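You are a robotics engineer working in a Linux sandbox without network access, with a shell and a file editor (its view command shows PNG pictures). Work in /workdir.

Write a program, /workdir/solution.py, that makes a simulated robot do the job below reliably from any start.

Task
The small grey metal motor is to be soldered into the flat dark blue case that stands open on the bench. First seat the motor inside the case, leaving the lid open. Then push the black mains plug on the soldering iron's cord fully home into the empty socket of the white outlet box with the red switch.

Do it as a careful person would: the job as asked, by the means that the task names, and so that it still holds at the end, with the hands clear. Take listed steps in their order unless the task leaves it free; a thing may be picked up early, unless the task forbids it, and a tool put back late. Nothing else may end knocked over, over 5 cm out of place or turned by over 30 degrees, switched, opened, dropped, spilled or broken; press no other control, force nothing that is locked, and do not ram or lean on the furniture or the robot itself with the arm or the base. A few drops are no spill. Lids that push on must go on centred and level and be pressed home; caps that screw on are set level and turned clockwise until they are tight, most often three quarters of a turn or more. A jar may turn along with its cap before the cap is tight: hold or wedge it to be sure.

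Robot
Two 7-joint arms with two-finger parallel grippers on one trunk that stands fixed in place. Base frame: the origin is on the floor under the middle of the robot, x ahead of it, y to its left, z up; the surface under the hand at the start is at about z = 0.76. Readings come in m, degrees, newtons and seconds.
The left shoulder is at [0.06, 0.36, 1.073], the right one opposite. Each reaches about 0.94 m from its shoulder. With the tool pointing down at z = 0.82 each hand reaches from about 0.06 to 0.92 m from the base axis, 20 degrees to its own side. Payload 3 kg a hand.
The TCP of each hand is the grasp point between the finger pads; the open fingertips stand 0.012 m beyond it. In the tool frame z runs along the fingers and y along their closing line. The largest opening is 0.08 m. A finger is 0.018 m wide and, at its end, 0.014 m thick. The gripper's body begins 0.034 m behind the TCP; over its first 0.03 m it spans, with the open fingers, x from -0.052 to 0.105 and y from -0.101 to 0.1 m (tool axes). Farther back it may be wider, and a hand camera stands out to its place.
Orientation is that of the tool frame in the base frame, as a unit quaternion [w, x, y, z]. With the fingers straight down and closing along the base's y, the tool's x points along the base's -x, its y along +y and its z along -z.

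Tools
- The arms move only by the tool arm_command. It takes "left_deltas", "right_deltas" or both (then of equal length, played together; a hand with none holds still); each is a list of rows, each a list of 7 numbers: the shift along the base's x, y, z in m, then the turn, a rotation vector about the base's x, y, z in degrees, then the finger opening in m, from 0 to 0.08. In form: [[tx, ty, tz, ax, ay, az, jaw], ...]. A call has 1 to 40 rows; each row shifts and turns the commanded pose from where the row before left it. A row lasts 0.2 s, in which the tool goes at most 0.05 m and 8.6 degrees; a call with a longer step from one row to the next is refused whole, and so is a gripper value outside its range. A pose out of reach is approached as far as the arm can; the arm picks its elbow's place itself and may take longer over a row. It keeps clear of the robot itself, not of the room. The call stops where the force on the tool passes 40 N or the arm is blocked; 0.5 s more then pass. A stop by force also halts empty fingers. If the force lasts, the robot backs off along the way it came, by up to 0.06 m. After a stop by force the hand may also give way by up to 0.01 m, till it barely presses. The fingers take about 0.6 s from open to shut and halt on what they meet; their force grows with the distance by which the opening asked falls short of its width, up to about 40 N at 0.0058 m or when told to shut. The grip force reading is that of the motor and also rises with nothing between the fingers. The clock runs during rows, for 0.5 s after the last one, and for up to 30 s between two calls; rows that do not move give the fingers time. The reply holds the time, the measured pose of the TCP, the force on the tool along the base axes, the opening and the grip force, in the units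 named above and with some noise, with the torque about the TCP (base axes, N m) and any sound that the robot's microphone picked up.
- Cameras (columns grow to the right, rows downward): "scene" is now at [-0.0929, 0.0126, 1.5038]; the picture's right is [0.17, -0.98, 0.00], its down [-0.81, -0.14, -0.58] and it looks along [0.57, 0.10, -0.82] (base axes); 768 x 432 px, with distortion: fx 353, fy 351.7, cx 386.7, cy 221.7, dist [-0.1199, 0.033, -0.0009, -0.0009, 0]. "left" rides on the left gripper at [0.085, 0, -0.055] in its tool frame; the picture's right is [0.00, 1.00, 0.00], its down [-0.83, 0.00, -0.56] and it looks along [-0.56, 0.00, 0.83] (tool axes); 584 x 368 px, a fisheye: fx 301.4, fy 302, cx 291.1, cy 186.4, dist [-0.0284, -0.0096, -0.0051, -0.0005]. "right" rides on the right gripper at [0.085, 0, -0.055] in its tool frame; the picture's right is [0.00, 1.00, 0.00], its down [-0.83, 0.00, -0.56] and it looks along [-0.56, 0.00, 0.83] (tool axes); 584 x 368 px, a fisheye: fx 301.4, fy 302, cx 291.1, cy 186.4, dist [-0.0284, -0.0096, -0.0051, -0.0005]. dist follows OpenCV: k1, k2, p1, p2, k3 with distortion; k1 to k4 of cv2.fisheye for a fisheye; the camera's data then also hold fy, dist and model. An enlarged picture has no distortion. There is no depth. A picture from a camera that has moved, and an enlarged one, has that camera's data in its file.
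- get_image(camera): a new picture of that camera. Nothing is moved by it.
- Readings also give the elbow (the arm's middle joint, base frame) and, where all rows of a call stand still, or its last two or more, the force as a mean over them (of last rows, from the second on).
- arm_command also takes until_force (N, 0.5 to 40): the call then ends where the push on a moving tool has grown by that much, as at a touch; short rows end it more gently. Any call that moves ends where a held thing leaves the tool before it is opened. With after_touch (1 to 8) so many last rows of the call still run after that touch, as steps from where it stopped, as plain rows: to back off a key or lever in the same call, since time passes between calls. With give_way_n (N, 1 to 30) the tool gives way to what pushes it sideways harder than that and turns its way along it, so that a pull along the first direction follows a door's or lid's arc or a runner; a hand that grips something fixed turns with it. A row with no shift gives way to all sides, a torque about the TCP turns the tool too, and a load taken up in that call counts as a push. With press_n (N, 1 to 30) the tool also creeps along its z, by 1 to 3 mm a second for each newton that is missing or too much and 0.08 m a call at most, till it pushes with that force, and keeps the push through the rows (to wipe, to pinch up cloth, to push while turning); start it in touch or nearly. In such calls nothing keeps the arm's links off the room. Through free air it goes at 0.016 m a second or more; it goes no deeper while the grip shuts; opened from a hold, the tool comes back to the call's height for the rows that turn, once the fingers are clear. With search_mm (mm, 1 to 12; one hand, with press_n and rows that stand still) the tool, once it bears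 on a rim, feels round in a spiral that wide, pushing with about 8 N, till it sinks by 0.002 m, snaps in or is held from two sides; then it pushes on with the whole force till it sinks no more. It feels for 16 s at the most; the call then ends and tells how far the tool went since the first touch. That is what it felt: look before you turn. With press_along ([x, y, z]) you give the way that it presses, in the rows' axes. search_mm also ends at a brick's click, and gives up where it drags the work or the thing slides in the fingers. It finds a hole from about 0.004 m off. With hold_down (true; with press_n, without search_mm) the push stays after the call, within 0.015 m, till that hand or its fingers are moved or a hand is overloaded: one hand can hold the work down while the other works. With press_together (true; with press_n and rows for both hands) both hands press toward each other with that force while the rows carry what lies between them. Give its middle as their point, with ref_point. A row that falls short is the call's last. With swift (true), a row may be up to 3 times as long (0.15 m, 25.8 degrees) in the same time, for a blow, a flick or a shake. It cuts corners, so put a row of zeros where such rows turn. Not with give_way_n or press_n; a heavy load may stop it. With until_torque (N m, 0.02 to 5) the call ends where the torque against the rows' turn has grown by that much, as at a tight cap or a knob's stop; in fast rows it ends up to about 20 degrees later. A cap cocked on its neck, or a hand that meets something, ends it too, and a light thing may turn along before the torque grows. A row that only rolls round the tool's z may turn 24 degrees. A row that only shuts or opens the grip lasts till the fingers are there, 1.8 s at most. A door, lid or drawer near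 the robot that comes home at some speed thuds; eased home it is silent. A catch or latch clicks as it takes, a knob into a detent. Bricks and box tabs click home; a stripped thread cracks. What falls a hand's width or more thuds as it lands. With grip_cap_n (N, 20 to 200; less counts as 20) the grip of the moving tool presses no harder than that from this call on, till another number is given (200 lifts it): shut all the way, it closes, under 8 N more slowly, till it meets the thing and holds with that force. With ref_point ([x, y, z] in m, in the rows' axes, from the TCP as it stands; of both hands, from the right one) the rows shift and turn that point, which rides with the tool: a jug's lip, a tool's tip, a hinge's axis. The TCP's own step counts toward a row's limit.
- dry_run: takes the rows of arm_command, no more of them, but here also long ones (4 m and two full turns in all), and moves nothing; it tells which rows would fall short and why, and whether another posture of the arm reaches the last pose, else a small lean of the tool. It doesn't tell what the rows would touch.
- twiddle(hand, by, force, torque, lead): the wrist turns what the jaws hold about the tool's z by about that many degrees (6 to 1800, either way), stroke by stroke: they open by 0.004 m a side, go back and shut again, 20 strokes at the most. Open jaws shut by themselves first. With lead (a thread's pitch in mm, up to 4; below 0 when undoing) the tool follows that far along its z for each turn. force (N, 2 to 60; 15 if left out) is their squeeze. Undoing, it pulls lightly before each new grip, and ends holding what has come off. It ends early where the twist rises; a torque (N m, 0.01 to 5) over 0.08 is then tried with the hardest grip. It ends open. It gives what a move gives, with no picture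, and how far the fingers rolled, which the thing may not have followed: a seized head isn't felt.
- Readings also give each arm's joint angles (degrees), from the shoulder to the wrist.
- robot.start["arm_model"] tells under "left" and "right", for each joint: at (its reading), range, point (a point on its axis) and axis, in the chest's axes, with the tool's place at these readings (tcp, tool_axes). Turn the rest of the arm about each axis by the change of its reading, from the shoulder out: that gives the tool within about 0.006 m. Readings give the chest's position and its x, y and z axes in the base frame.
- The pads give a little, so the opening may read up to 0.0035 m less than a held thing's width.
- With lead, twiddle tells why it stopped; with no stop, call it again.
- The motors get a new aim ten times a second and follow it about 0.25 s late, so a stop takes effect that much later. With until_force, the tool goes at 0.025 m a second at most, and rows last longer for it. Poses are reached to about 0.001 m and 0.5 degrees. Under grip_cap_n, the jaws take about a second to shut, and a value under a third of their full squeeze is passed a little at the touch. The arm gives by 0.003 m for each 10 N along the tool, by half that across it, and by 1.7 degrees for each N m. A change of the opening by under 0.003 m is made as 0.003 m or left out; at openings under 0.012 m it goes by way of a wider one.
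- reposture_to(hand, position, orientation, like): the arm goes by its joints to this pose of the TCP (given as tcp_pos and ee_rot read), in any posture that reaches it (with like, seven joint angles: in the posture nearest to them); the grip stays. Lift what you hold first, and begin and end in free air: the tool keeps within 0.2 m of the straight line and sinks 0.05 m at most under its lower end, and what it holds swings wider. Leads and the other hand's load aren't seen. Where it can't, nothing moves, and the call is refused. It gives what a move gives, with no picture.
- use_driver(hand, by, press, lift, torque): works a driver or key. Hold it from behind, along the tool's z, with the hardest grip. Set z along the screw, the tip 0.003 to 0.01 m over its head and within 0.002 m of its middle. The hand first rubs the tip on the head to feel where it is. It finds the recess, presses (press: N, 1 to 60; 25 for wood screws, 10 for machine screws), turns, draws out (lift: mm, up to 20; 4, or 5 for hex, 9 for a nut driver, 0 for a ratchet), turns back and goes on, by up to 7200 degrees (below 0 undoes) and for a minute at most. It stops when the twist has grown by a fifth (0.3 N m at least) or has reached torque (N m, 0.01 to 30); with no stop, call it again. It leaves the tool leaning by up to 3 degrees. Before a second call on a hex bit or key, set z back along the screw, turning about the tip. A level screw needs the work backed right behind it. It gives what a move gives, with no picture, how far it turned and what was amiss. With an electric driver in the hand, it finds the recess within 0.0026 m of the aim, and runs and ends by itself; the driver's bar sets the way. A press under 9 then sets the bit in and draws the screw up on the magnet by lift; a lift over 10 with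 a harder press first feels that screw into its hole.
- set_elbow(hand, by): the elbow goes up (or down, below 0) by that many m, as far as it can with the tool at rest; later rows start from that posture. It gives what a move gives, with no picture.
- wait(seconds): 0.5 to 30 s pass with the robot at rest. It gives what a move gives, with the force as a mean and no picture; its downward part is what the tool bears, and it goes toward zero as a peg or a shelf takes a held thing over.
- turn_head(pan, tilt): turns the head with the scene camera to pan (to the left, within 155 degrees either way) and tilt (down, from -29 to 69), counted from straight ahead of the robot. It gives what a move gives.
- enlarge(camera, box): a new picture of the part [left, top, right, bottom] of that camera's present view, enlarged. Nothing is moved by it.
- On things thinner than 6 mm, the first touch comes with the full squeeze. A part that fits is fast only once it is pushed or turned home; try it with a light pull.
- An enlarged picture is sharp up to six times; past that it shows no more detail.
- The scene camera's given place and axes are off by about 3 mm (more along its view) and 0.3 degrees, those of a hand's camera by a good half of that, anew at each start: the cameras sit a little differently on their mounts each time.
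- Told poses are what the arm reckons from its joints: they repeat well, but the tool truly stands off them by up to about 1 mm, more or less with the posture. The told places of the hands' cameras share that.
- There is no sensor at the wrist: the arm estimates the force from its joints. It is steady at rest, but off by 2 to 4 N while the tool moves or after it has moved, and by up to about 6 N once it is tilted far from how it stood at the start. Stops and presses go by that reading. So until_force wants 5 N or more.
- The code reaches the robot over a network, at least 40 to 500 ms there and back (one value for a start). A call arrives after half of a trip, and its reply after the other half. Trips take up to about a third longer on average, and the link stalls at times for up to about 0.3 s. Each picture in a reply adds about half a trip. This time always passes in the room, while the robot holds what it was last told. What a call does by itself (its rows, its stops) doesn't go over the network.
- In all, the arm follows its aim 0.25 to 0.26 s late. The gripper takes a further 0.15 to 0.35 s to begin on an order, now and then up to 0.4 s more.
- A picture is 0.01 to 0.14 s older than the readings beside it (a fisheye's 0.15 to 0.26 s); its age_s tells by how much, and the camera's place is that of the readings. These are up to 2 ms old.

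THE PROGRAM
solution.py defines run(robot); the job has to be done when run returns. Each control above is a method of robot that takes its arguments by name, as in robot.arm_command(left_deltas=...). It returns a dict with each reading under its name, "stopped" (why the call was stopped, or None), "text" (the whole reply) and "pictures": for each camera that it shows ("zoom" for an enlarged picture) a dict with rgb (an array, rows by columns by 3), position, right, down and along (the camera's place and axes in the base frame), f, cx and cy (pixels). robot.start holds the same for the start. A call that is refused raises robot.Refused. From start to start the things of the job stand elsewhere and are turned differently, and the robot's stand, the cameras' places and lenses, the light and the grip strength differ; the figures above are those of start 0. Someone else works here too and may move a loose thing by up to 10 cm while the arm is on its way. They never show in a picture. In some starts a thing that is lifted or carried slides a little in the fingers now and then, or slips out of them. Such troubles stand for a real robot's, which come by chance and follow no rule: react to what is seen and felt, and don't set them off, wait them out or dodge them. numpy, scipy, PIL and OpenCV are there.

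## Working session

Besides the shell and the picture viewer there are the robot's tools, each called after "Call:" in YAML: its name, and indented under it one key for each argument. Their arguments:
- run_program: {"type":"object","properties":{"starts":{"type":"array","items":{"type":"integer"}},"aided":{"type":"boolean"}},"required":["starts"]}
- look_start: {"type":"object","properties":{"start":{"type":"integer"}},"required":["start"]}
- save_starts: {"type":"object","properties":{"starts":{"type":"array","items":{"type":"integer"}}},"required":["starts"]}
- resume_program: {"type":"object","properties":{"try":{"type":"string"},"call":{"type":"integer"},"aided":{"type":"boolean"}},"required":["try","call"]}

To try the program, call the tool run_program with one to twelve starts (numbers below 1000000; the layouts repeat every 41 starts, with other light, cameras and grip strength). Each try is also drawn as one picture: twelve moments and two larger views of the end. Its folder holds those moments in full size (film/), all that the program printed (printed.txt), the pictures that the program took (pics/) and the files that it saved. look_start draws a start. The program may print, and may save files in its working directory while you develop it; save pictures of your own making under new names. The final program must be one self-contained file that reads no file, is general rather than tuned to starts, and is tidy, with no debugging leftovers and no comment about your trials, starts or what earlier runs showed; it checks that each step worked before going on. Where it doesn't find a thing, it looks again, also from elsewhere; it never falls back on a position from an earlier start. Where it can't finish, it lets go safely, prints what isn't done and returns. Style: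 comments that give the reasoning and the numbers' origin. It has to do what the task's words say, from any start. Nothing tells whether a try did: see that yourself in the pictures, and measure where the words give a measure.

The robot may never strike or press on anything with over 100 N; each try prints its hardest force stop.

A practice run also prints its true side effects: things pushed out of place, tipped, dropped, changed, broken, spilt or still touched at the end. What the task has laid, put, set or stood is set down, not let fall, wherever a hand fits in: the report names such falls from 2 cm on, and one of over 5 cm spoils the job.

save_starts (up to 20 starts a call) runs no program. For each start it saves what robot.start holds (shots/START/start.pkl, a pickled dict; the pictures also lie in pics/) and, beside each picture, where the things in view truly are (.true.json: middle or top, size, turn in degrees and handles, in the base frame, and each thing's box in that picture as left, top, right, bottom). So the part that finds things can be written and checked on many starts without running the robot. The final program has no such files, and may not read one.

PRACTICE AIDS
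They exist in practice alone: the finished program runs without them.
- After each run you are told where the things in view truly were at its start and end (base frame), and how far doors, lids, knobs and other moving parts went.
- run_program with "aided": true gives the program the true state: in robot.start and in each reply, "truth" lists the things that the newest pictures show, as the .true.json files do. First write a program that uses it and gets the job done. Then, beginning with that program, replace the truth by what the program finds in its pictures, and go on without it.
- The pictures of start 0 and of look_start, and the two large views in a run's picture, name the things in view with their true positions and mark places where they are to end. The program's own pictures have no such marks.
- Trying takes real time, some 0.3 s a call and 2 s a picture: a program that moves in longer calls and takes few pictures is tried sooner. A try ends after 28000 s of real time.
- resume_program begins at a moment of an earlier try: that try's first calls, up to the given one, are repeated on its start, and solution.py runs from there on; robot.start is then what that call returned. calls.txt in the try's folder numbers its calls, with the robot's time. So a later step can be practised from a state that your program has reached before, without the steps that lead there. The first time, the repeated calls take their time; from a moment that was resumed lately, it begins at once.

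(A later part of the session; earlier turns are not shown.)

```bash
cd /workdir && cat src/f_steps.py
```

```text
# ----------------------------------------------------------------- the job

class Job:
    """The steps of the job, and the rounds of looking and doing that lead through them."""

    def __init__(self, robot):
        self.rig = Rig(robot)
        self.seen = Scene(self.rig)
        self.failed_grasps = []
        self.middle = 0.0       # the y about which the work lies
        self.carried = None     # the thing that a hand holds in the air
        self.motor_laid = self.plug_pushed = False

    # ---- getting about

    def transit(self, hand, goal):
        """A route over everything on the bench. The hand turns with the fingers
        straight down, where it reaches equally far at every heading."""
        model, start = self.rig.models[hand], self.rig.pose(hand)
        if apart(goal, start) < 0.08 and start[2] > HOVER - 0.01:
            return list(np.linspace(start, goal, 5))
        over = [model.drawn_in(upright(raised(end, HOVER + 0.03))) for end in (start, goal)]
        return [start, raised(start, HOVER), *over, goal]

    def go(self, hand, goal):
        """Take the empty hand to a pose in free air; by its joints if a straight
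        way is out of the wrist's range."""
        if apart(self.rig.pose(hand), goal) < 0.01:
            return
        self.rig.jaw[hand] = 0.08
        route = self.transit(hand, goal)
        if self.rig.can_follow(hand, route[1:]):
            self.rig.move(hand, route[1:] + [goal], speed=0.24)
        else:
            self.rig.move(hand, [self.rig.models[hand].drawn_in(raised(route[0], HOVER + 0.1))])
            self.rig.swing(hand, goal)

    def inner_first(self, hands):
        """The hand that is further across moves first, as it may block the other."""
        return sorted(hands, key=lambda hand: SIDE[hand] * (self.rig.pose(hand)[1] - self.middle))

    def rest(self, *hands):
        """Beside the shoulders: out of the other arm's way and of the head's view."""
        for hand in self.inner_first(hands):
            self.go(hand, np.array([0.36, 0.56 * SIDE[hand], 1.08, 115 * SIDE[hand], -20, 0]))

    def survey(self):
        """Look at the bench from the head and from both sides; from 0.3 m up, the
        hands' cameras take in all of it. What isn't found is looked for again
        from further forward and from further back."""
        if self.seen.socket is None:
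            self.rest(*SIDE)
            self.seen.find_socket()
        x, self.middle = self.seen.socket[:2]
        for back, aside in ((0.28, 0.21), (0.17, 0.17), (0.44, 0.24)):
            for hand in self.inner_first(SIDE):
                pose = np.array([x - back, self.middle + aside * SIDE[hand], 1.05, 90 * SIDE[hand], 0, 0])
                self.go(hand, self.rig.models[hand].drawn_in(pose))
            missing = self.seen.survey(plug_wanted=self.motor_laid)
            if not missing:
                return
        self.seen.doubted = []
        raise Setback(f"the {missing} isn't to be seen")

    def withdraw(self, hand):
        """Let go, opening only by 6 mm a side, and leave the bench."""
        rig = self.rig
        rig.unload(hand)
        if rig.jaw[hand] == 0:
            rig.grip(hand, rig.gap(hand) + 0.013)
            if self.carried:
                self.seen.released(self.carried, rig.pose(hand))
            self.carried = None
        pose, model = rig.pose(hand), rig.models[hand]
        if pose[2] < CARRY - 0.005:
            _, free, out = way_out(pose, hand_boxes(rig.jaw[hand]), self.seen.obstacles(), self.seen.case)
            if model.overreach(shifted(pose, out)) > 0:
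                free, out = UP * 0.03, UP * 0.09
            free, out = shifted(pose, free), shifted(pose, out)
            rig.move(hand, [free, out, model.drawn_in(raised(out, HOVER))], speed=0.08)

    def free_spots(self, hand, pitch, boxes, obstacles):
        """Other places on the bench as hand poses, with their cost. The hand needs
        room there, and the thing room to be taken again from any side. Near ones
        with little turn are best: a cord that is bent out of its shape topples the plug."""
        pose, steps = self.rig.pose(hand), np.arange(-0.21, 0.22, 0.03)
        for dx, dy, turned in itertools.product(steps, steps, (0, -45, 45, -90, 90)):
            spot = np.r_[pose[:2] + [dx, dy], BENCH + 0.01, pose[3] + turned, pitch, 0]
            on_bench = 0.35 < spot[0] < self.seen.socket[0] - 0.1 and abs(spot[1]) < 0.35
            if on_bench and spacing(spot, pose) > 0.04 and self.rig.models[hand].overreach(spot) < -0.02:
                room = min(CLEAR, *(hand_room(raised(spot, BENCH + z), boxes, obstacles) for z in (0.025, 0.06, 0.1)))
                around = min(0.125, np.linalg.norm(obstacles[:, :2] - spot[:2], axis=1).min())
                yield 8 * spacing(spot, pose) + abs(turned) / 60 - 200 * room - 20 * around, spot

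    def set_down(self, hand, pitch):
        """Lower what the hand holds onto a free spot; failing that, straight down."""
        rig, pose, model = self.rig, self.rig.pose(hand), self.rig.models[hand]
        boxes = np.r_[hand_boxes(0.05), LOADS[self.carried]]
        obstacles = self.seen.obstacles("clutter", *(("plug", "cord") if self.carried == "motor" else ("motor",)))
        spots = list(self.free_spots(hand, pitch, boxes, obstacles))
        for least in (CLOSE, OUT_OF_REACH):
            plans = []
            for cost, spot in spots:
                over = [model.drawn_in(raised(end, CARRY)) for end in (pose, upright((pose + spot) / 2), spot)]
                legs = [Leg([pose, shifted(pose, UP * 0.02), over[0]], boxes, OUT_OF_REACH),
                        Leg([*over, raised(spot, BENCH + 0.06)], boxes, least)]
                plans.append(Plan(cost, hand, 0.0, legs, None))
            if plan := self.choose(plans, obstacles):
                rig.move(hand, [pose for leg in plan.legs for pose in leg.route[1:]], speed=0.1)
                break
        rig.move(hand, [shifted(rig.pose(hand), UP * (BENCH + 0.01 - rig.pose(hand)[2]))], speed=0.02, touch=6)
        self.withdraw(hand)

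    def let_go(self):
        """Leave nothing in the hands, and the hands in free air."""
        for hand in SIDE:
            if self.rig.jaw[hand] == 0:
                self.rig.nudge(hand, np.zeros(6))       # fingers that lost hold shut meanwhile
                if self.carried and self.rig.gap(hand) > 0.012:
                    self.rig.unload(hand)
                    self.set_down(hand, self.rig.pose(hand)[4])
        for hand in SIDE:
            self.withdraw(hand)

    # ---- choosing a grasp

    def choose(self, plans, obstacles):
        """The cheapest plan that the model and the robot can both follow. Plans are
        rehearsed in batches, until none of the rest promises to be much cheaper."""
        plans, passed = sorted(plans, key=lambda plan: plan.cost)[:1500], []
        while plans or passed:
            if passed and (not plans or passed[0].cost <= plans[0].cost + 0.15):
                plan = passed.pop(0)
                if self.rig.can_follow(plan.hand, [pose for leg in plan.legs for pose in leg.route[1:]]):
                    return plan
                continue
            batch = [plan for plan in plans if (plan.hand, len(plan.legs)) == (plans[0].hand, len(plans[0].legs))][:20]
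            plans = [plan for plan in plans if not any(plan is taken for taken in batch)]
            passed = sorted(passed + self.rehearse(batch, obstacles), key=lambda plan: plan.cost)
        return None

    def rehearse(self, batch, obstacles):
        """Those of one hand's plans that pass on the model, at their full cost."""
        hand = batch[0].hand
        joints = self.rig.joints(hand)
        for i in range(len(batch[0].legs)):
            legs = [plan.legs[i] for plan in batch]
            joints, rooms = try_routes(self.rig.models[hand], joints, [leg.route for leg in legs],
                                       [leg.boxes for leg in legs], obstacles)
            fits = rooms > legs[0].least
            batch = [plan._replace(cost=plan.cost + 0.3 * tightness(room - legs[0].least))
                     for plan, room, fit in zip(batch, rooms, fits) if fit]
            joints = joints[fits]
            if not batch:
                break
        return batch

    def pick_plans(self, hand, grasp, cost, openings, obstacles):
        """Plans up to the lift for one grasp: over to it, and down and up. A narrow
        opening, a long way and a grasp like one that failed all add to the cost."""
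        for opening in openings:
            boxes = hand_boxes(opening)
            if self.rig.models[hand].overreach(grasp) > 0 or hand_room(grasp, boxes, obstacles) < CLOSE:
                continue
            room, free, out = way_out(grasp, boxes, obstacles, self.seen.case)
            if room < CLOSE:
                continue
            extra = tightness(room) + 15 * (openings[0] - opening)
            extra += 0.5 * sum(np.abs(wrap(failed - grasp)[3:5]).max() < 8 for failed in self.failed_grasps) ** 2
            for wound in windings(grasp, hand):
                near, back = shifted(wound, free), shifted(wound, out)
                there = self.transit(hand, raised(back, HOVER))
                legs = [Leg(there, hand_boxes(0.08), CLEAR),
                        Leg([there[-1], back, near, wound, near, back], boxes, CLOSE)]
                yield Plan(cost + extra + 0.3 * min(apart(there[0], there[-1]), 0.4), hand, opening, legs, wound)

    def fetch(self, thing, make_plan):
        """Go over the thing, plan anew from a close look, and take it; it may be
        moved until the last moment. Returns the plan with the rest of the way."""
        rig, looked_with = self.rig, None
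        self.seen.doubted.append(getattr(self.seen, thing))     # until it is in the hand
        self.rest(*SIDE)
        for _ in range(5):
            plan = make_plan()
            if plan is None:
                raise Setback(f"found no way to take the {thing}")
            hand, (hover, back, near) = plan.hand, plan.legs[1].route[:3]
            if hand == looked_with and apart(rig.pose(hand), hover) < 0.05:
                break
            self.rest(other(hand))
            rig.jaw[hand] = 0.08
            rig.move(hand, plan.legs[0].route[1:] + [hover], speed=0.24)
            self.seen.look_closely(hand, thing)
            looked_with = hand
        else:
            raise Setback(f"no way to take the {thing} holds up to a close look")
        rig.jaw[hand] = plan.opening
        rig.move(hand, [hover, hover, back, back], speed=0.12)
        rig.move(hand, [near, near], speed=0.08)
        self.failed_grasps.append(plan.grasp)       # until it is known to hold
        self.seen.confirm(hand, thing)
        if rig.move(hand, [plan.grasp], speed=0.025, touch=10) and (rig.pose(hand) - plan.grasp)[2] > 0.004:
            raise Setback(f"the fingers met something above the {thing}")
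        if not GAPS[thing][0] < rig.grip(hand, 0.0) < GAPS[thing][1]:
            raise Setback(f"the fingers didn't close on the {thing} as they should")
        self.failed_grasps.pop()
        self.carried, self.seen.doubted = thing, []
        rig.move(hand, plan.legs[1].route[-2:], speed=0.08)
        return plan

    # ---- the motor

    def motor_places(self, obstacles):
        """Hand poses that lay the motor down near the middle of the case, as
        (cost, pose, the two shifts out). The hand is far wider than the case, so
        its long side must run along the lid, and it leans away from it."""
        places, boxes = [], hand_boxes(0.036)
        for heading, pitch, x in itertools.product((0, -25, 25, 180, 155, 205), PITCHES, (0.002, 0.008, 0.013)):
            spot = np.array([x, 0, CASE_FLOOR + pad_lift(pitch)]) + MOTOR_AHEAD * level(heading)
            pose = np.r_[on_case(self.seen.case, spot), self.seen.case[2] + heading, pitch, 0]
            if hand_room(pose, boxes, obstacles) > 0.004:
                room, free, out = way_out(pose, boxes, obstacles, self.seen.case)
                if room > 0.004:
                    places.append((1.5 * tightness(room) + 15 * x + 0.1 * (heading % 180 != 0), pose, free, out))
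        return places

    def motor_carries(self, plan, places):
        """The plan, carried on to each of the places: low over the bench, low at
        first, or over the lid all the way."""
        model, boxes, (there, down) = self.rig.models[plan.hand], hand_boxes(0.036), plan.legs
        for cost, place, free, out in places:
            # A motor that is let go askew drops at one end: 4 mm at 15 degrees.
            askew = abs(place[4] - plan.grasp[4])
            if askew > 16 or model.overreach(place) > 0:
                continue
            for wound in windings(shifted(place, UP * 0.012 * np.sin(np.radians(askew))), plan.hand):
                near, back = shifted(wound, free), shifted(wound, out)
                for extra, first, last in ((0, SKIM, SKIM), (0.15, SKIM, CARRY), (0.35, CARRY, CARRY)):
                    start, end = down.route[-2 if first == SKIM else -1], near if last == SKIM else back
                    lifted, above = raised(start, first), raised(end, last)
                    halfway = np.r_[(lifted + above)[:2] / 2, first, wound[3], above[4] / 2, 0]
                    way = [start, lifted, model.drawn_in(upright(lifted)), model.drawn_in(halfway), above]
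                    legs = [there, down._replace(route=[*down.route[:-1], start]),
                            Leg(way, np.r_[boxes, LOADS["motor"]], CLEAR),
                            Leg([above, end, near, wound, near, back], boxes, CLOSE)]
                    extra += 0.02 * askew + 0.001 * abs(wound[3] - start[3])
                    yield plan._replace(cost=plan.cost + cost + extra, legs=legs)

    def motor_plan(self):
        """Across the motor's body if there is room, else by its ends. The cord comes to
        no harm if brushed, and the clutter's shape is known only roughly, so they may
        be given up. If no grasp suits the case, the motor is first moved to a freer place."""
        motor = self.seen.motor
        for soft in (("clutter", "plug", "cord"), ("clutter", "plug"), ("plug",)):
            obstacles, picks = self.seen.obstacles(*soft), []
            for hand, aside, pitch in itertools.product(SIDE, (0, 180, 90, 270), PITCHES):
                by_ends = aside % 180 != 0
                spot = motor[:3] + UP * (pad_lift(pitch) - MOTOR_RADIUS)
                spot += level(motor[3]) * MOTOR_SHAFT / 2 if by_ends else level(motor[3] + aside) * MOTOR_AHEAD
                cost = 0.3 + 0.9 * by_ends + 0.004 * abs(pitch) - 0.5 * SIDE[hand] * motor[1]
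                picks += self.pick_plans(hand, np.r_[spot, motor[3] + aside, pitch, 0], cost,
                                         (0.046,) if by_ends else (0.04, 0.03), obstacles)
            places = self.motor_places(obstacles)
            plan = self.choose([plan for pick in picks for plan in self.motor_carries(pick, places)], obstacles)
< truncated lines 265-349 >
...]]) - case[:2]
        angles = np.linspace(self.seen.cord_bearing(start), bearing(ends[1]), 6)[1:5]
        radii = np.maximum(np.linspace(*np.linalg.norm(ends, axis=1), 6)[1:5], 0.2 if angles[0] > 170 else 0.12)
        round_case = case[:2] + level(angles[:, None])[:, :2] * radii[:, None]
        for extra in (0, 0.06):
            lifted = raised(start, CARRY + extra)
            way = [start, lifted, model.drawn_in(upright(lifted))]
            for spot, turned, leant in zip(round_case, (0.3, 0.7, 1, 1), (0, 0, 0.4, 0.8)):
                heading = start[3] + turned * (waiting[3] - start[3])
                way.append(model.drawn_in(np.r_[spot, lifted[2], heading, leant * waiting[4], 0]))
            way.append(raised(waiting, lifted[2]))
            legs = [Leg(way, np.r_[boxes, LOADS["plug"]], CLEAR), Leg([way[-1], *ending.route], boxes, 0.001)]
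            yield plan._replace(cost=plan.cost + 3 * extra + 0.001 * abs(start[3]), legs=plan.legs + legs)

    def plug_plan(self, plugging=True):
        """Straight to the socket, or, at a far higher cost, to a better place on the
        bench. The clutter's shape is known only roughly, so it may be given up."""
        for soft in (("motor", "clutter"), ("motor",)):
            obstacles = self.seen.obstacles(*soft)
            direct = self.plugging_plans(obstacles) if plugging else []
            if plan := self.choose([*direct, *self.righting_plans(obstacles)], obstacles):
                return plan
        return None

    def plugging_plans(self, obstacles):
        """The fingers close along the line of the pins, on the plug's rear half,
        which adds to the reach. The hand comes from the cord's side: the cord
        then leaves the socket towards the robot and stays from under the plug."""
        plug, axes = self.seen.plug, thing_axes(self.seen.plug)
        if abs(axes[2, 1]) > np.sin(np.radians(25)):        # the wide hand can't roll further
            return
        for hand in SIDE:
            body = np.array([0.008, 0, -0.003])         # the plug's middle from the pads
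            if (self.least_pitch(hand, held_as(body + TIPS, 0)) or 90) > 36:
                body = np.array([0.013, 0, -0.004])
            least = self.least_pitch(hand, held_as(body + TIPS, 0))
            if least is None:
                continue
            there = self.pose_for(held_as(body + TIPS, least), (-0.06, 0, 0.03))
            posture = self.rig.models[hand].posture(there)
            for pitch in (*range(-30, least - 4, 5), least + 2, least + 4, *range(least + 10, 62, 7)):
                swing = max(0, least - pitch)
                cost = 0.01 * least + (0.15 + (swing / 50) ** 2 if swing else 0.01 * abs(pitch - least - 4))
                grasp = pose_of(plug[:3] - axes @ body, axes @ pitched(pitch))
                if not -40 < grasp[4] < 60 or grasp[2] < BENCH + pad_lift(grasp[4]):
                    continue
                picks = list(self.pick_plans(hand, grasp, cost, (0.05, 0.043), obstacles))
                wanted = least + 4 if swing else pitch
                ending = picks and self.outlet_way(hand, posture, held_as(body + TIPS, pitch), wanted)
                if ending:
                    for pick in picks:
                        yield from self.plug_carries(pick, ending)

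    def righting_plans(self, obstacles):
        """Plans that only move a fallen or hemmed-in plug to a free place, and turn
        its pins downward by pitching the hand. One that lies on its side is taken
        by its front and back, above the cord. A palm that comes down on a cord that
        stands up would roll the plug over."""
        plug, axes = self.seen.plug, thing_axes(self.seen.plug)
        on_side = abs(axes[2, 1]) > 0.6
        cord = plug[:3] + (box_skin(np.array([0.03, 0.008, 0.008])) + [-0.045, 0, 0]) @ axes.T
        for hand, aside, pitch in itertools.product(SIDE, (-90, 90), PITCHES):
            spot = plug[:3] + UP * (pad_lift(pitch) + 0.003 if on_side else 0.004)
            grasp = np.r_[spot, bearing(axes[:, 0 if on_side else 1]) + aside, pitch, 0]
            in_hand = tool_axes(grasp).T @ axes
            tilt, release = min((1 - (pitched(angle) @ in_hand)[2, 2], angle) for angle in range(-30, 56, 5))
            cost = 3 + 3 * tilt + 0.01 * abs(pitch) + (hand_room(grasp, hand_boxes(0.056)[:6], cord) < 0)
            for plan in self.pick_plans(hand, grasp, cost, (0.056, 0.046), obstacles):
                yield plan._replace(aside=release)

    # ---- plugging in

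    def look_at_holes(self, hand):
        """Place the holes; from a little to either side, if the cord hides them."""
        start = self.rig.pose(hand)
        for aside in (0.02, -0.02, 0):
            if self.seen.place_socket(hand):
                break
            self.rig.move(hand, [shifted(start, [0, aside, 0.005])] * 2, speed=0.05)

    def straighten_plug(self, hand):
        """Swing the plug until the socket is in reach; returns how it is held and
        the way on. In the lightest grip it turns at about 7 N on the pins."""
        rig = self.rig
        self.look_at_holes(hand)
        for _ in range(7):
            held = self.seen.held_plug(hand)
            least = self.least_pitch(hand, held, 0.0012)
            if least is None:
                break
            wanted = held.pitch if held.pitch >= least else least + 5
            way = self.outlet_way(hand, rig.joints(hand), held, wanted, BRUSHING)
            if way is None:
                break
            if held.pitch >= least:
                return held, way
            rig.grip(hand, 0.0, 20)
            rig.move(hand, [raised(way.arc[0], rig.pose(hand)[2])], speed=0.05)
            rig.settle(hand, way.arc[0])
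            rig.move(hand, way.arc[1:], speed=0.008, touch=22)
            rig.move(hand, [shifted(rig.pose(hand), -0.008 * level(way.waiting[3]))], speed=0.04)
            rig.grip(hand, 0.0)
            rig.move(hand, [way.waiting, way.waiting], speed=0.05)
        raise Setback("the plug can't be brought to an angle that reaches the socket")

    def enter_socket(self, hand, held):
        """Lower the pins into the holes. What is least sure is the plug's tilt in
        the fingers, so further tries go forward and back, by the play of a pin in
        its hole. Returns the load that the arm reads in free air, or None if the
        pins sank less than the 3 mm that the arm may give on the plate."""
        rig = self.rig
        for dx in (0, 0.0015, -0.0015, 0.003, -0.003):
            level_with = self.pose_for(held, (dx, 0, 0))
            rig.settle(hand, shifted(level_with, UP * 0.004))
            rest_load = rig.load(hand)
            rig.move(hand, [shifted(level_with, UP * -0.010)], speed=0.01, touch=12)
            self.note("enter", hand, dx, level_with[2] - rig.pose(hand)[2])
            if level_with[2] - rig.pose(hand)[2] > 0.003:
                return rest_load
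            rig.move(hand, [shifted(rig.pose(hand), UP * 0.005)], speed=0.04)
        return None

    def push(self, hand, held, rest_load):
        """Press down with up to 33 N: the task names 25, and the robot stops at 40.
        The stretched arm gives about 1 mm a newton downward but is over ten
        times stiffer along its length; pressing swings it outward and pitches
        the hand, which would wedge the pins. So the hand turns with whatever
        twists the pins, and at the full force it also rocks a little."""
        rig = self.rig
        outward = unit((rig.pose(hand)[:3] - rig.models[hand].points[1]) * [1, 1, 0])
        rocking = [-1.0, -1.0, 2.0, 1.5, -1.5]
        for _ in range(25):
            pose, (force, torque) = rig.pose(hand), rig.load(hand) - rest_load
            self.note("push", hand, force, torque)
            if not rocking or (rig.snapped and force[2] > 15):
                break
            pins = pose[:3] + tool_axes(pose) @ held.tips + UP * PIN_LENGTH / 2
            spin = np.clip(1.7 * (torque - np.cross(pins - tool_point(pose), force)), -1, 1) * [0.5, 1, 0]
            step = np.clip((33 - force[2]) / 3500, 0.0015, 0.005)
            if force[2] > 31:
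                spin[1], step = -rocking.pop(0), 0.0
            shift = np.cross(np.radians(spin), pose[:3] - pins) - UP * step
            shift += outward * (np.clip(force @ outward, -15, 15) / 25000 - 0.1 * step)
            rig.nudge(hand, np.r_[shift, 0, -spin[1], spin[0]])
        rig.unload(hand)

    def press_home(self, hand, held, rest_load):
        """Push until the plug snaps in. One that jams is let go of: it then
        stands up in the holes by itself, and is taken anew."""
        rig, depth = self.rig, 0.0
        for _ in range(3):
            self.push(hand, held, rest_load)
            self.note("pushed", hand, rig.snapped)
            if rig.snapped:
                return True
            rig.grip(hand, PLUG[1] + 0.006)
            before, depth = depth, self.seen.plug_depth(hand)
            held = self.best_hold(hand)
            rig.settle(hand, self.pose_for(held, (0, 0, -depth)))
            rig.grip(hand, 0.0)
            if depth < before + 0.001:
                break
        return depth > PIN_LENGTH - 0.0015

    def best_hold(self, hand):
        """The hold nearest to the plug's middle that reaches the socket."""
        for behind in (0.003, 0.008, 0.013):
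            tips = np.array([behind, 0, -0.004]) + TIPS
            least = self.least_pitch(hand, held_as(tips, 0))
            if least is not None and least < 40:
                break
        return held_as(tips, max((least or 52) + 4, min(self.rig.pose(hand)[4], 45)))

    def plug_in(self):
        """Take the plug to the outlet, set it in the holes and press it home."""
        rig = self.rig
        self.plug_pushed = False
        plan = self.fetch("plug", self.plug_plan)
        if plan.aside is not None:
            return self.set_down(plan.hand, plan.aside)
        hand, waiting = plan.hand, plan.legs[3].route[1]
        rig.move(hand, plan.legs[2].route[1:] + plan.legs[2].route[-1:], speed=0.15)
        self.seen.confirm(hand)
        self.failed_grasps.append(plan.grasp)       # should there be another try
        # The other hand looks on from as far ahead as it reaches, so as to see past the fingers.
        side = SIDE[other(hand)]
        onlooker = np.r_[waiting[0] + 0.12, waiting[1] + 0.26 * side, 0.99, 55 * side, 0, -30 * side]
        self.go(other(hand), rig.models[other(hand)].drawn_in(onlooker))
        for _ in range(3):
            rig.move(hand, [raised(waiting, rig.pose(hand)[2]), waiting, waiting], speed=0.06)
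            held, way = self.straighten_plug(hand)
            rig.move(hand, [way.before, self.pose_for(held, (0, 0, 0.004))], speed=0.04)
            rig.snapped, waiting = False, way.waiting
            rest_load = self.enter_socket(hand, held)
            if rest_load is not None:
                self.carried = None
                self.seen.released("plug", self.seen.socket)
                self.plug_pushed = self.press_home(hand, held, rest_load)
                if self.plug_pushed:
                    return self.withdraw(hand)
                # The cord may lie under the plug: out, and in again.
                self.carried = "plug"
                rig.move(hand, [shifted(rig.pose(hand), UP * 0.025)], speed=0.02)
        raise Setback("the plug didn't go home")

    # ---- the lid

    def open_lid(self):
        """The lid turns at the lightest touch, even the cord's. Shut fingers come
        in under its free edge and take it back along its arc."""
        rig, case, plans = self.rig, self.seen.case, []
        self.rest(*SIDE)

        def under_edge(angle, out, heading):
            """The lower the lid, the more the fingers point at its hinge."""
            spot = on_lid(np.r_[case[:3], angle], np.array([CASE[0] / 2 - 0.003 + out, 0, -0.0125]))
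            lean = np.clip(80 - angle, 0, 50) * -np.cos(np.radians(heading - case[2]))
            return np.r_[spot, heading, max(lean, -30), 0]

        for hand, aside in itertools.product(SIDE, (180, 0)):
            for pose in windings(np.r_[0, 0, 0, case[2] + aside, 0, 0], hand):
                arc = [under_edge(angle, 0, pose[3]) for angle in np.linspace(case[3] - 3, LID_OPEN + 2, 6)]
                before, after = under_edge(case[3] - 3, 0.03, pose[3]), under_edge(LID_OPEN - 8, 0.05, pose[3])
                there = self.transit(hand, raised(before, HOVER))
                legs = [Leg(there, hand_boxes(0), CLEAR), Leg([there[-1], before, *arc, after], hand_boxes(0), CLOSE)]
                plans.append(Plan(0.3 * (aside == 0) + apart(there[0], there[-1]), hand, 0.0, legs, None))
        plan = self.choose(plans, self.seen.obstacles("plug", lid=False))
        if plan is None:
            raise Setback("found no way to the lid")
        hand, (_, before, *arc, after) = plan.hand, plan.legs[1].route
        rig.jaw[hand] = 0.0
        rig.move(hand, plan.legs[0].route[1:] + [before], speed=0.15)
        rig.move(hand, arc, speed=0.02, touch=8)
        rig.move(hand, [shifted(rig.pose(hand), 0.01 * level(case[2])), after], speed=0.05)

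    # ---- the whole

    def undone(self):
        """The steps that the last survey shows are left, with what is amiss."""
        seen = self.seen
        steps = [(seen.case[3] > LID_OPEN - 6, self.open_lid, "the lid isn't fully open"),
                 (self.motor_laid and seen.motor_in_case(), self.seat_motor, "the motor isn't seated in the case"),
                 (self.plug_pushed and seen.plug_in_socket(), self.plug_in, "the plug isn't home in the socket")]
        return {step: what for done, step, what in steps if not done}

    def work(self):
        """Each round looks at the bench and takes the first step that is left. A plug
        that falls badly takes a few rounds to stand up again, hence its many tries.
        A lid that stays a little off its stop doesn't hold up the rest."""
        tries = {self.open_lid: 2, self.seat_motor: 10, self.plug_in: 16}
        left, blind_rounds = {self.survey: "the motor isn't seated and the plug isn't in"}, 0
        while blind_rounds < 4:
            try:
                blind_rounds += 1
                self.let_go()
                self.survey()
                left, blind_rounds = self.undone(), 0
                steps = [step for step in left if tries[step] or step != self.open_lid]
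                if not steps or not tries[steps[0]]:
                    break
                tries[steps[0]] -= 1
                steps[0]()
            except (Setback, ValueError) as setback:        # the latter: nothing to choose from
                print(f"Setback: {setback}")
        else:
            with contextlib.suppress(Setback):
                self.let_go()
        print("Not done, as last seen: " + "; ".join(left.values()) if left else "Done.")

    def note(self, *a):
        pass
```

```bash
cd /workdir && cat dev/lg.py; cat dev/logwrap.py | head -120; ls runs | wc -l; grep -l "held thing left" runs/*/log.txt | wc -l
```

```text
import sys,re
# lg.py try from to [what]: compact log
f=sys.argv[1]; a,b=int(sys.argv[2]),int(sys.argv[3]); what=sys.argv[4] if len(sys.argv)>4 else 'P'
n=0
for l in open(f'/workdir/runs/{f}/log.txt').read().replace('\n ',' ').split('\n'):
    m=re.match(r'(\d+) ',l)
    if m: n=int(m.group(1))
    if a<=n<=b:
        if m:
            head,rest=l.split(' M ',1); M,rest=rest.split(' P ',1); P,C=rest.split(' C ',1)
            l=head+(' M'+M if 'M' in what else '')+(' P'+P if 'P' in what else '')+(' C'+C if 'C' in what else C[C.index(')')+1:])
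        print(re.sub(r'0\.(\d)',r'.\1',re.sub(r' +',' ',l)).replace(', ',' ').replace('[ ','[').replace(' ]',']')[:230])
import pickle, time, traceback
T={}; LOG=open('log.txt','w'); REC=open('rec.pkl','wb'); T0=time.process_time()
def log(*a): print(*a,file=LOG,flush=True)
def r4(x,n=4): return np.round(np.asarray(x,float),n).tolist()
def brief(n):
    t=T.get(n); return t and (t['centre'],t.get('yaw'),t.get('tilt'))
def _pack(r):
    d=dict(r); d['pictures']={k:{**p,'rgb':cv2.imencode('.png',np.asarray(p['rgb']),[cv2.IMWRITE_PNG_COMPRESSION,1])[1]} for k,p in (r.get('pictures') or {}).items()}
    return d
_call=Rig.call
def _c(self,control,**kw):
    try: r=_call(self,control,**kw)
    except Setback as e:
        pickle.dump((control,kw,str(e)),REC); REC.flush(); log('!! refused',e); raise
    self.ncalls=getattr(self,'ncalls',0)+1
    pickle.dump((control,kw,_pack(r)),REC); REC.flush()
    for t in r.get('truth',[]) or []: T[t['name']]=t
    tx=r['text']
    if control in('arm_command','reposture_to'):
        h=kw.get('hand') or ('left' if 'left_deltas' in kw else 'right')
        log(self.ncalls,r['clock'],h[0],self.pose(h)[:3].round(4),self.pose(h)[3:].round(1),self.load(h)[0],self.gap(h),'M',brief('small motor'),'P',brief('soldering iron plug'),'C',(brief('flat bit case') or (0,0))[:2],T.get('bit case lid',{}).get('now'),(r['stopped'] or '')[:40])
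    if control!='dry_run' and ((r.get('stopped') and 'as much as' not in r['stopped']) or 'leant' in tx or 'out of reach' in tx or 'thud' in tx):
        log('!!',self.ncalls,control,[l[:150] for l in tx.split('\n') if not l.startswith(('left_','right_','chest','head','clock')) and 'joints allow' not in l])
    return r
Rig.call=_c
def err(thing,p):
    if p is None: return 'NONE'
    try:
        if thing=='case':
            c=T['flat bit case']; return f"{r4((p[:2]-c['centre'][:2])*1e3,1)} yaw {wrap(p[2]-c['yaw']):.1f} lid {p[3]:.1f}/{T.get('bit case lid',{}).get('now',95)}"
        if thing=='motor':
            m=T['small motor']; return f"{r4((p[:3]+thing_axes(p)[:,0]*.004-m['centre'])*1e3,1)} yaw {wrap(p[3]-m['yaw']):.1f} tilt {p[5]:.0f}/{m.get('tilt')}"
        if thing=='plug':
            t=T['soldering iron plug']; ax=thing_axes(p); return f"{r4((p[:3]-ax[:,2]*.0095-t['centre'])*1e3,1)} yaw {wrap(p[3]-t['yaw']-90):.1f} tilt {p[4]:.0f},{p[5]:.0f}/{t.get('tilt')}"
        if thing=='socket':
            return f"{r4((p[:3]-np.r_[T['socket']['centre'][:2],PLATE_TOP])*1e3,1)} yaw {p[3]:.1f}"
    except KeyError: return str(r4(p,3))
def wrapm(cls,name,after):
    f=getattr(cls,name)
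    def g(s,*a,**k):
        t=time.process_time()
        try: r=f(s,*a,**k)
        except Setback as e:
            log('#',name,[x for x in a if isinstance(x,str)],'SETBACK',e); raise
        m=after(s,r,*a,**k)
        if m: log('#',name,m,f'{time.process_time()-t:.1f}s')
        return r
    setattr(cls,name,g)
wrapm(Scene,'find_socket',lambda s,r:err('socket',s.socket))
wrapm(Scene,'best_fit',lambda s,r,thing,st,shots,w:f"{thing} at {r4(r.pose[:3],3)} match {r.match:.2f} seen {r.seen:.3f} n{len(shots)} err {err(thing,r.pose)}")
wrapm(Scene,'survey',lambda s,r,**k:f"missing {r} socket {err('socket',s.socket)} | M {err('motor',s.motor)} | P {err('plug',s.plug)} | clutter {len(s.clutter)} cord {len(s.cord)}")
wrapm(Scene,'plug_at_hand',lambda s,r,*a:f"{err('plug',r)} match {LASTFIT[0].match:.2f} seen {LASTFIT[0].seen:.3f}")
wrapm(Scene,'held_plug',lambda s,r,*a:f"tips {r4(r.tips*1e3,1)} pitch {r.pitch:.1f} socket {err('socket',s.socket)}")
wrapm(Scene,'plug_depth',lambda s,r,*a:f"{r*1e3:.1f} true {(.823-T['soldering iron plug']['centre'][2])*1e3 if T else 0:.1f}")
wrapm(Scene,'look_closely',lambda s,r,*a:None)
wrapm(Scene,'confirm',lambda s,r,*a:None)
LASTFIT=[None]; FITS=[]
_fit=fit
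def fit(*a,**k):
    r=_fit(*a,**k); FITS.append(r); LASTFIT[0]=max(FITS[-14:],key=Fit.worth); del FITS[:-20]; return r
_refit=Scene.refit
def _rf(s,thing,pose,shots,windows):
    r=_refit(s,thing,pose,shots,windows)
    if len(shots)==1:
        sh=np.concatenate(convex_parts(thing,np.array([pose,r.pose])),1); log('#  check',thing,f"match {r.match:.2f} seen {r.seen:.3f} shift {np.linalg.norm(sh[1]-sh[0],axis=1).mean()*1e3:.1f} known-err {err(thing,pose)}")
    return r
Scene.refit=_rf
def _note(s,what,hand,*a):
    log('  ',what,*[np.round(np.asarray(x,float),4) for x in a])
    if what=='pushed': print(what,T and T['soldering iron plug']['centre'][2],a[0],end='; ')
Job.note=_note
wrapm(Job,'choose',lambda s,p,*a:p and f'{p.hand} {p.cost:.2f} {p.opening} {p.grasp is not None and p.grasp[3:5].round()} {p.legs[-1].route[-1][3:5].round()} aside {p.aside}' or 'none')
for _n in ('seat_motor','plug_in','open_lid','set_down','survey'): wrapm(Job,_n,lambda s,r,*a:'ended')
def run(robot):
    global J
    pickle.dump(('start',{},_pack(robot.start)),REC)
    for t in robot.start.get('truth',[]): T[t['name']]=t
    try:
        J=Job(robot); J.work()
    except Exception:
        log(traceback.format_exc()); print('CRASH',traceback.format_exc()[-400:])
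    log('cpu',round(time.process_time()-T0)); 
104
26
```

```bash
cd /workdir && sed -n 262,352p src/f_steps.py; cat src/a_head.py
```

```text
                                         (0.046,) if by_ends else (0.04, 0.03), obstacles)
            places = self.motor_places(obstacles)
            plan = self.choose([plan for pick in picks for plan in self.motor_carries(pick, places)], obstacles)
            if plan:
                return plan
        return self.choose([pick._replace(aside=pick.grasp[4]) for pick in picks], obstacles)

    def seat_motor(self):
        """Carry the motor to the case and lower it until it touches the floor."""
        rig = self.rig
        # One that fell into the case is laid anew, but counts if it can't be taken.
        self.motor_laid = self.seen.motor_in_case() and self.motor_plan() is None
        if self.motor_laid:
            return None
        # If it couldn't be taken for the plug beside it, that is moved aside.
        if self.seen.plug_by_motor() and self.seen.doubts(self.seen.motor):
            plan = self.fetch("plug", lambda: self.plug_plan(plugging=False))
        else:
            plan = self.fetch("motor", self.motor_plan)
        if plan.aside is not None:
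            return self.set_down(plan.hand, plan.aside)
        hand, (_, end, near, place, _, back) = plan.hand, plan.legs[3].route
        for route, speed in ((plan.legs[2].route[1:], 0.15), ([end, near], 0.08)):
            rig.move(hand, route + route[-1:], speed)
            self.seen.confirm(hand)
        # Aimed 2 mm into the floor, so that the motor is surely down. Resting
        # on the case's rim, it would stop 12 mm short.
        rig.move(hand, [shifted(place, UP * -0.002)], speed=0.02, touch=6)
        if rig.gap(hand) < 0.015 or (rig.pose(hand) - place)[2] > 0.01:
            raise Setback("the motor didn't come down on the case's floor")
        rig.grip(hand, rig.gap(hand) + 0.012)
        self.carried, self.motor_laid = None, True
        self.seen.released("motor", place)
        rig.move(hand, [near, back, raised(back, HOVER)], speed=0.08)

    # ---- the way of the plug

    def pose_for(self, held, tips, tilt=0.0):
        """The hand pose that brings the pins' tips to a place at the outlet, the
        plug being tilted by so much (pins forward)."""
        pose = np.r_[0, 0, 0, self.seen.socket[3], held.pitch + tilt, 0]
        pose[:3] = self.seen.at_outlet(tips) - tool_axes(pose) @ held.tips
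        return pose

    def least_pitch(self, hand, held, slack=0.0):
        """The least pitch at which the hand, swung about the pads, would reach
        the plug in the socket. Past 56 degrees the reach grows no more."""
        seated = self.pose_for(held, (0, 0, -PIN_LENGTH))
        pitches = [pitch for pitch in range(10, 57)
                   if self.rig.models[hand].overreach(np.r_[seated[:4], pitch, 0]) < slack]
        return min(pitches, default=None)

    def swing_arc(self, held, wanted, y):
        """The poses that swing the plug between the pads by pushing its pins
        against the plate's front edge: an arc about the tips, which stay 9 mm
        under the plate's top. It goes 25 degrees at most before the next look."""
        pitch = np.clip(held.pitch + 35, wanted - 14, wanted - 4)
        first = pitch - held.pitch
        last = max(first - 25, pitch - wanted) - 3      # pads and arm give by 3 degrees
        edge = np.array([-PLATE_HALF - PIN_RADIUS, y, -0.009])
        arc = [self.pose_for(swung(held, pitch - tilt), edge + [0.0005, 0, 0], tilt)
               for tilt in np.linspace(first, last, 4)]
        return [self.pose_for(held, edge - [0.005, 0, 0], first), *arc]

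    def outlet_way(self, hand, joints, held, wanted, least_room=0.0):
        """The poses at the outlet: waiting where the hand's camera looks down on
        the holes, swinging the plug to the wanted pitch, and coming in low over
        the plate, whose edge then holds the cord back. They are shifted aside or
        up if the lid is in the way; None if that doesn't give the least room."""
        ready, ways = swung(held, wanted), []
        for y, x, z, before in ((0, -0.068, 0.045, (-0.05, 0, 0.004)), (0.028, -0.068, 0.045, (-0.045, 0.025, 0.004)),
                                (-0.028, -0.068, 0.045, (-0.045, -0.025, 0.004)), (0, -0.06, 0.08, (-0.01, 0, 0.025))):
            waiting = np.r_[self.seen.at_outlet([x, y, z]), self.seen.socket[3], wanted, 0]
            arc, last = [waiting] * 5, waiting
            if held.pitch < wanted:
                arc, last = self.swing_arc(held, wanted, y), self.swing_arc(swung(held, wanted - 8), wanted, y)[0]
            inward = [self.pose_for(ready, tips) for tips in (before, (0, 0, 0.004), (0, 0, -0.011))]
            ways.append(OutletWay(waiting, arc, inward[0], [waiting, arc[0], last, waiting, *inward]))
        rooms = try_routes(self.rig.models[hand], joints, [way.route for way in ways],
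                           [hand_boxes(PLUG[1])] * len(ways), lid_skin(self.seen.case))[1]
        return ways[np.argmax(np.minimum(rooms, 0.012))] if rooms.max() > least_room else None

    def plug_carries(self, plan, ending):
        """The plan, carried on to the socket. The plug goes round the case the
        way its cord came, so that the cord isn't drawn across the lid."""
        model, case, boxes = self.rig.models[plan.hand], self.seen.case, hand_boxes(PLUG[1])
        start, waiting = plan.legs[1].route[-1], ending.waiting
        ends = np.array([start[:2], waiting[:2]]) - case[:2]
        angles = np.linspace(self.seen.cord_bearing(start), bearing(ends[1]), 6)[1:5]
        radii = np.maximum(np.linspace(*np.linalg.norm(ends, axis=1), 6)[1:5], 0.2 if angles[0] > 170 else 0.12)
        round_case = case[:2] + level(angles[:, None])[:, :2] * radii[:, None]
"""Seat the motor in the open case, then push the iron's plug into the socket.

The things are found by colour and placed by fitting their outlines to
pictures from several cameras. Each move is first tried on a model of the arm,
because the light lid stands in the way and the socket lies at the very end of
the arm's reach: it is reached only with the fingers pitched forward. Where the
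plug can't be picked up at that pitch, it is picked up more steeply and swung
upright in the fingers by pushing its pins against the outlet's front edge.

Lengths are in m, angles in degrees, forces in N, places in the base frame.
"""
import contextlib
import itertools
from collections import namedtuple

import cv2
import numpy as np
from scipy import ndimage
from scipy.spatial.transform import Rotation as Rot

BENCH = 0.76                # the bench top, as the task gives it
UP = np.array([0.0, 0.0, 1.0])
SIDE = {"left": 1, "right": -1}

# Sizes of the things, measured from close pictures.
MOTOR_RADIUS, MOTOR_BODY, MOTOR_SHAFT = 0.0104, 0.026, 0.008
MOTOR = np.array([MOTOR_BODY, 2 * MOTOR_RADIUS, 2 * MOTOR_RADIUS])
CASE = np.array([0.078, 0.118, 0.017])      # the hinge runs along its -x edge
CASE_WALL, CASE_FLOOR = 0.002, 0.0045
LID, LID_OPEN = np.r_[CASE[:2], CASE_WALL], 95.0
PLUG = np.array([0.034, 0.034, 0.024])      # cord towards -x, pins down
PLUG_ROUNDING = 0.006
RELIEF_RADIUS, RELIEF_END = 0.0045, (-0.030, 0.0, 0.002)     # the cord's sleeve
PIN_LENGTH, PIN_SPACING, PIN_RADIUS = 0.019, 0.019, 0.002
TIPS = np.array([0.0, 0.0, -PLUG[2] / 2 - PIN_LENGTH])
PLATE_TOP = BENCH + 0.041   # the socket's flat face
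PLATE_HALF = 0.042
SWITCH_OFFSET = 0.066       # from the socket's middle to the red switch
OUTLET, OUTLET_MIDDLE = np.array([0.09, 0.146, 0.03]), (0, -0.027, -0.026)      # from the socket

PAD = 0.004                 # the middle of the pads lies this far past the TCP


class Setback(Exception):
    """A step didn't work out; the caller lets go, looks again and retries."""


# --------------------------------------------------------------- geometry
# A hand pose is (x, y, z, heading, pitch, roll) of the middle of the pads.
# With the fingers down, heading is the side where the hand's camera sits;
# pitch swings the fingertips to that side.

def other(hand):
    return "left" if hand == "right" else "right"


def turn(axes, angles):
    return Rot.from_euler(axes, angles, degrees=True).as_matrix()


def wrap(angle):
    return (angle + 180.0) % 360.0 - 180.0


def bearing(vector):
    return np.degrees(np.arctan2(vector[..., 1], vector[..., 0]))


def level(angle):
    """The level unit vector with that bearing."""
    return turn("z", angle)[..., 0]


def spacing(a, b):
    """The level distance between two places or poses."""
    return np.linalg.norm(a[:2] - b[:2])


def unit(vector):
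    return vector / np.linalg.norm(vector, axis=-1, keepdims=True)


def tool_axes(pose):
    return turn("ZXY", pose[..., [3, 5, 4]] + [0, 180, 0])


def pitched(pitch):
    """The tool's axes at that pitch and heading 0."""
    return tool_axes(np.r_[0, 0, 0, 0, pitch, 0.0])


def tool_point(pose):
    return pose[..., :3] - PAD * tool_axes(pose)[..., 2]


def pose_of(point, axes):
    heading, roll, pitch = Rot.from_matrix(axes * [1, -1, -1]).as_euler("ZXY", degrees=True)
    return np.r_[point, heading, -pitch, roll]


def shifted(pose, shift):
    return pose + np.r_[shift, 0, 0, 0]


def raised(pose, height):
    return shifted(pose, UP * max(0.0, height - pose[2]))


def upright(pose):
    return np.r_[pose[:4], 0, 0]


def sample(route, step, angle):
    """Poses along a route (or a batch of routes), its first one left out."""
    poses = []
    for a, b in zip(route, route[1:]):
        change = b - a
        count = max(1, np.linalg.norm(change[..., :3], axis=-1).max() / step,
                    np.linalg.norm(change[..., 3:], axis=-1).max() / angle)
        poses += list(np.linspace(a, b, int(np.ceil(count)) + 1)[1:])
    return np.array(poses)


def corners(size, middle=(0, 0, 0)):
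    return np.array(list(itertools.product((-0.5, 0.5), repeat=3))) * size + middle


def box_skin(size, step=0.007):
    """Points on the faces of a box round the origin."""
    lines = [np.linspace(-1, 1, max(2, int(side / step) + 1)) for side in size]
    grid = np.stack(np.meshgrid(*lines), -1).reshape(-1, 3)
    return grid[np.abs(grid).max(1) == 1] * size / 2


def on_case(case, points):
    """From the case's frame to the base frame; a case is (x, y, yaw, lid)."""
    return points @ turn("z", case[2]).T + [case[0], case[1], BENCH]


def on_lid(case, points):
    """The same from a frame in the middle of the lid."""
    from_hinge = points + [CASE[0] / 2, 0, CASE_WALL / 2]
    return on_case(case, from_hinge @ turn("y", -case[3]).T + [-CASE[0] / 2, 0, CASE[2]])


def wall_skin(case):
    tray = box_skin(CASE)
    return on_case(case, tray[(np.abs(tray[:, :2]) > CASE[:2] / 2 - 1e-6).any(1)] + UP * CASE[2] / 2)


def lid_skin(case):
    return on_lid(case, box_skin(LID))


def thing_axes(thing):
    """The motor and the plug are (x, y, z, yaw, roll, tilt) of the middle of
    the body. Tilt lifts the motor's shaft, and swings the pins away from the cord."""
    return turn("ZXY", thing[..., 3:] * [1, 1, -1])


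# ------------------------------------------------------- the arm as a model

class ArmModel:
    """Kinematics from robot.start["arm_model"], for many postures at once."""

    def __init__(self, model, chest, side):
        self.side = side
        self.zero = np.array(model["at"])
        self.low, self.high = np.array(model["range"]).T + [[3], [-3]]      # 3 degrees to spare
        self.low[3] = 31        # the elbow is straight, and useless, at 27
        self.points = np.array(model["point"]) + chest
        self.axes = unit(np.array(model["axis"]))
        self.tcp = np.array(model["tcp"]) + chest
        self.tool = Rot.from_matrix(np.array(model["tool_axes"]).T).as_matrix()

    def forward(self, joints):
        """The TCP, the tool's axes, and each joint's point and axis."""
        spin, shift = np.tile(np.eye(3), (len(joints), 1, 1)), np.zeros((len(joints), 3))
        points, axes = [], []
        for j, angle in enumerate(np.radians(joints - self.zero).T):
            points.append(spin @ self.points[j] + shift)
            axes.append(spin @ self.axes[j])
            link = Rot.from_rotvec(axes[j] * angle[:, None])
            spin = link.as_matrix() @ spin
            shift = link.apply(shift - points[j]) + points[j]
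        return spin @ self.tcp + shift, spin @ self.tool, np.stack(points, 1), np.stack(axes, 1)

    def follow(self, joints, poses):
        """Postures for the poses by least joint motion, as the robot moves,
        and what is left of the way (a radian counts as 0.3 m)."""
        goal, goal_axes = tool_point(poses), tool_axes(poses)
        for _ in range(6):
            tcp, tool, points, axes = self.forward(joints)
            error = np.c_[goal - tcp, 0.3 * Rot.from_matrix(goal_axes @ tool.swapaxes(1, 2)).as_rotvec()]
            miss = np.linalg.norm(error, axis=1)
            if miss.max() < 3e-4:
                break
            effect = np.concatenate([np.cross(axes, tcp[:, None] - points), 0.3 * axes], 2)
            for _ in range(2):      # the second time without joints at their stops
                normal = effect.swapaxes(1, 2) @ effect + 1e-4 * np.eye(6)
                step = np.degrees(effect @ np.linalg.solve(normal, error[..., None]))[..., 0]
                stuck = np.where(step < 0, joints <= self.low, joints >= self.high)
                effect = effect * ~stuck[..., None]
            step /= np.maximum(1, np.abs(step).max(1, keepdims=True) / 20)
            joints = np.clip(joints + step, self.low, self.high)
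        return joints, miss

    def posture(self, pose):
        """The posture in which the arm arrives at the pose from its start posture."""
        joints, start = self.zero[None], pose_of(self.tcp, self.tool)
        start[3] = 180 * self.side
        for step in sample([start, self.drawn_in(upright(raised(pose, 0.95))), pose], 0.04, 15):
            joints, _ = self.follow(joints, step[None])
        return joints[0]

    def overreach(self, pose):
        """How much too far the pose is. By the model, the wrist lies 0.207 up
        the tool's axis and 0.088 off it, and 0.719 from the shoulder with a
        straight elbow; 0.716 leaves the elbow some 11 degrees of bend."""
        fingers = tool_axes(pose)[:, 2]
        way = tool_point(pose) - 0.207 * fingers - self.points[1]
        return np.hypot(way @ fingers, np.linalg.norm(np.cross(way, fingers)) - 0.088) - 0.716

    def drawn_in(self, pose):
        """The pose, drawn towards the shoulder until it is easy to reach."""
        inward = unit((self.points[1] - pose[:3]) * [1, 1, 0])
        return shifted(pose, inward * max(0.0, self.overreach(pose) + 0.025))

    def wrist_balls(self, joints):
        """Middles of balls of radius WRIST that cover the wrist and the forearm,
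        which bulges towards the other arm."""
        tcp, tool, points, axes = self.forward(joints)
        wrist, inward, back = points[:, 5], -self.side * axes[:, 5], axes[:, 4]
        back = back * np.sign(back[0] @ (points[0, 3] - wrist[0]))
        balls = [wrist + a * inward + b * back for a, b in
                 ((0, 0), (0.04, 0), (0.08, 0), (0.075, 0.07), (0.04, 0.15), (0, 0.23))]
        balls += [tcp - d * tool[..., 2] for d in (0.145, 0.18, 0.215)]
        return np.stack(balls, 1)


WRIST = 0.058           # measured from pictures of the arm


def hand_boxes(gap):
    """The hand as boxes in the tool frame, as rows of (from, to) for x, y and
    z: measured from pictures that one hand took of the other."""
    boxes = [(-0.019, 0.019, -0.104, 0.104, -0.050, -0.033),    # the body
             (-0.027, 0.027, -0.104, 0.104, -0.075, -0.050),
             (-0.032, 0.032, -0.104, 0.104, -0.155, -0.075),
             (-0.053, -0.027, -0.018, 0.018, -0.086, -0.043),   # its connector
             (0.072, 0.113, -0.016, 0.016, -0.085, -0.045),     # the camera
             (0.030, 0.080, -0.008, 0.008, -0.100, -0.068)]     # its bracket
    for half, inner, outer, z0, z1 in ((0.011, 0.011, 0.027, -0.036, -0.014),
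                                       (0.010, 0.008, 0.021, -0.014, -0.006),
                                       (0.009, 0.000, 0.014, -0.006, 0.013)):
        boxes += [(-half, half, gap / 2 + inner, gap / 2 + outer, z0, z1),
                  (-half, half, -gap / 2 - outer, -gap / 2 - inner, z0, z1)]
    return np.array(boxes).reshape(-1, 3, 2)


AMPLE = 0.03            # more room than this makes no difference
OUT_OF_REACH = -1       # the room on a route that the arm can't follow


def hand_room(pose, boxes, obstacles):
    """The least distance from the boxes to the obstacle points, and to the
    bench for all but the fingers."""
    middles, halves = boxes.mean(2), (boxes[..., 1] - boxes[..., 0]) / 2
    axes, tcp = tool_axes(pose), tool_point(pose)
    heights = tcp[2] + middles @ axes[2] - halves @ np.abs(axes[2]) - BENCH
    room = min(AMPLE, heights[:6].min())
    local = (obstacles - tcp) @ axes
    local = local[((local > boxes[..., 0].min(0) - AMPLE) & (local < boxes[..., 1].max(0) + AMPLE)).all(1)]
    if len(local):
        outside = np.abs(local[:, None] - middles) - halves
        room = min(room, (np.linalg.norm(outside.clip(0), axis=2) + outside.max(2).clip(None, 0)).min())
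    return room


def try_routes(model, joints, routes, boxes, obstacles):
    """End postures of the routes, and the least room along each. All routes
    have the same number of waypoints, and each has its own boxes."""
    routes = np.array(routes)
    joints = np.broadcast_to(joints, (len(routes), 7))
    room = np.full(len(routes), AMPLE)
    tall = obstacles[obstacles[:, 2] > BENCH + 0.03][::3]
    for poses in sample(routes.swapaxes(0, 1), 0.02, 10):
        joints, miss = model.follow(joints, poses)
        room[miss > 0.002] = OUT_OF_REACH
        balls = model.wrist_balls(joints)
        for i in np.flatnonzero(room > 0):
            low = balls[i][balls[i][:, 2] < tall[:, 2].max(initial=0) + WRIST + AMPLE]
            if len(low):
                room[i] = min(room[i], np.linalg.norm(low[:, None] - tall, axis=2).min() - WRIST)
            room[i] = min(room[i], hand_room(poses[i], boxes[i], obstacles))
    return joints, room
```

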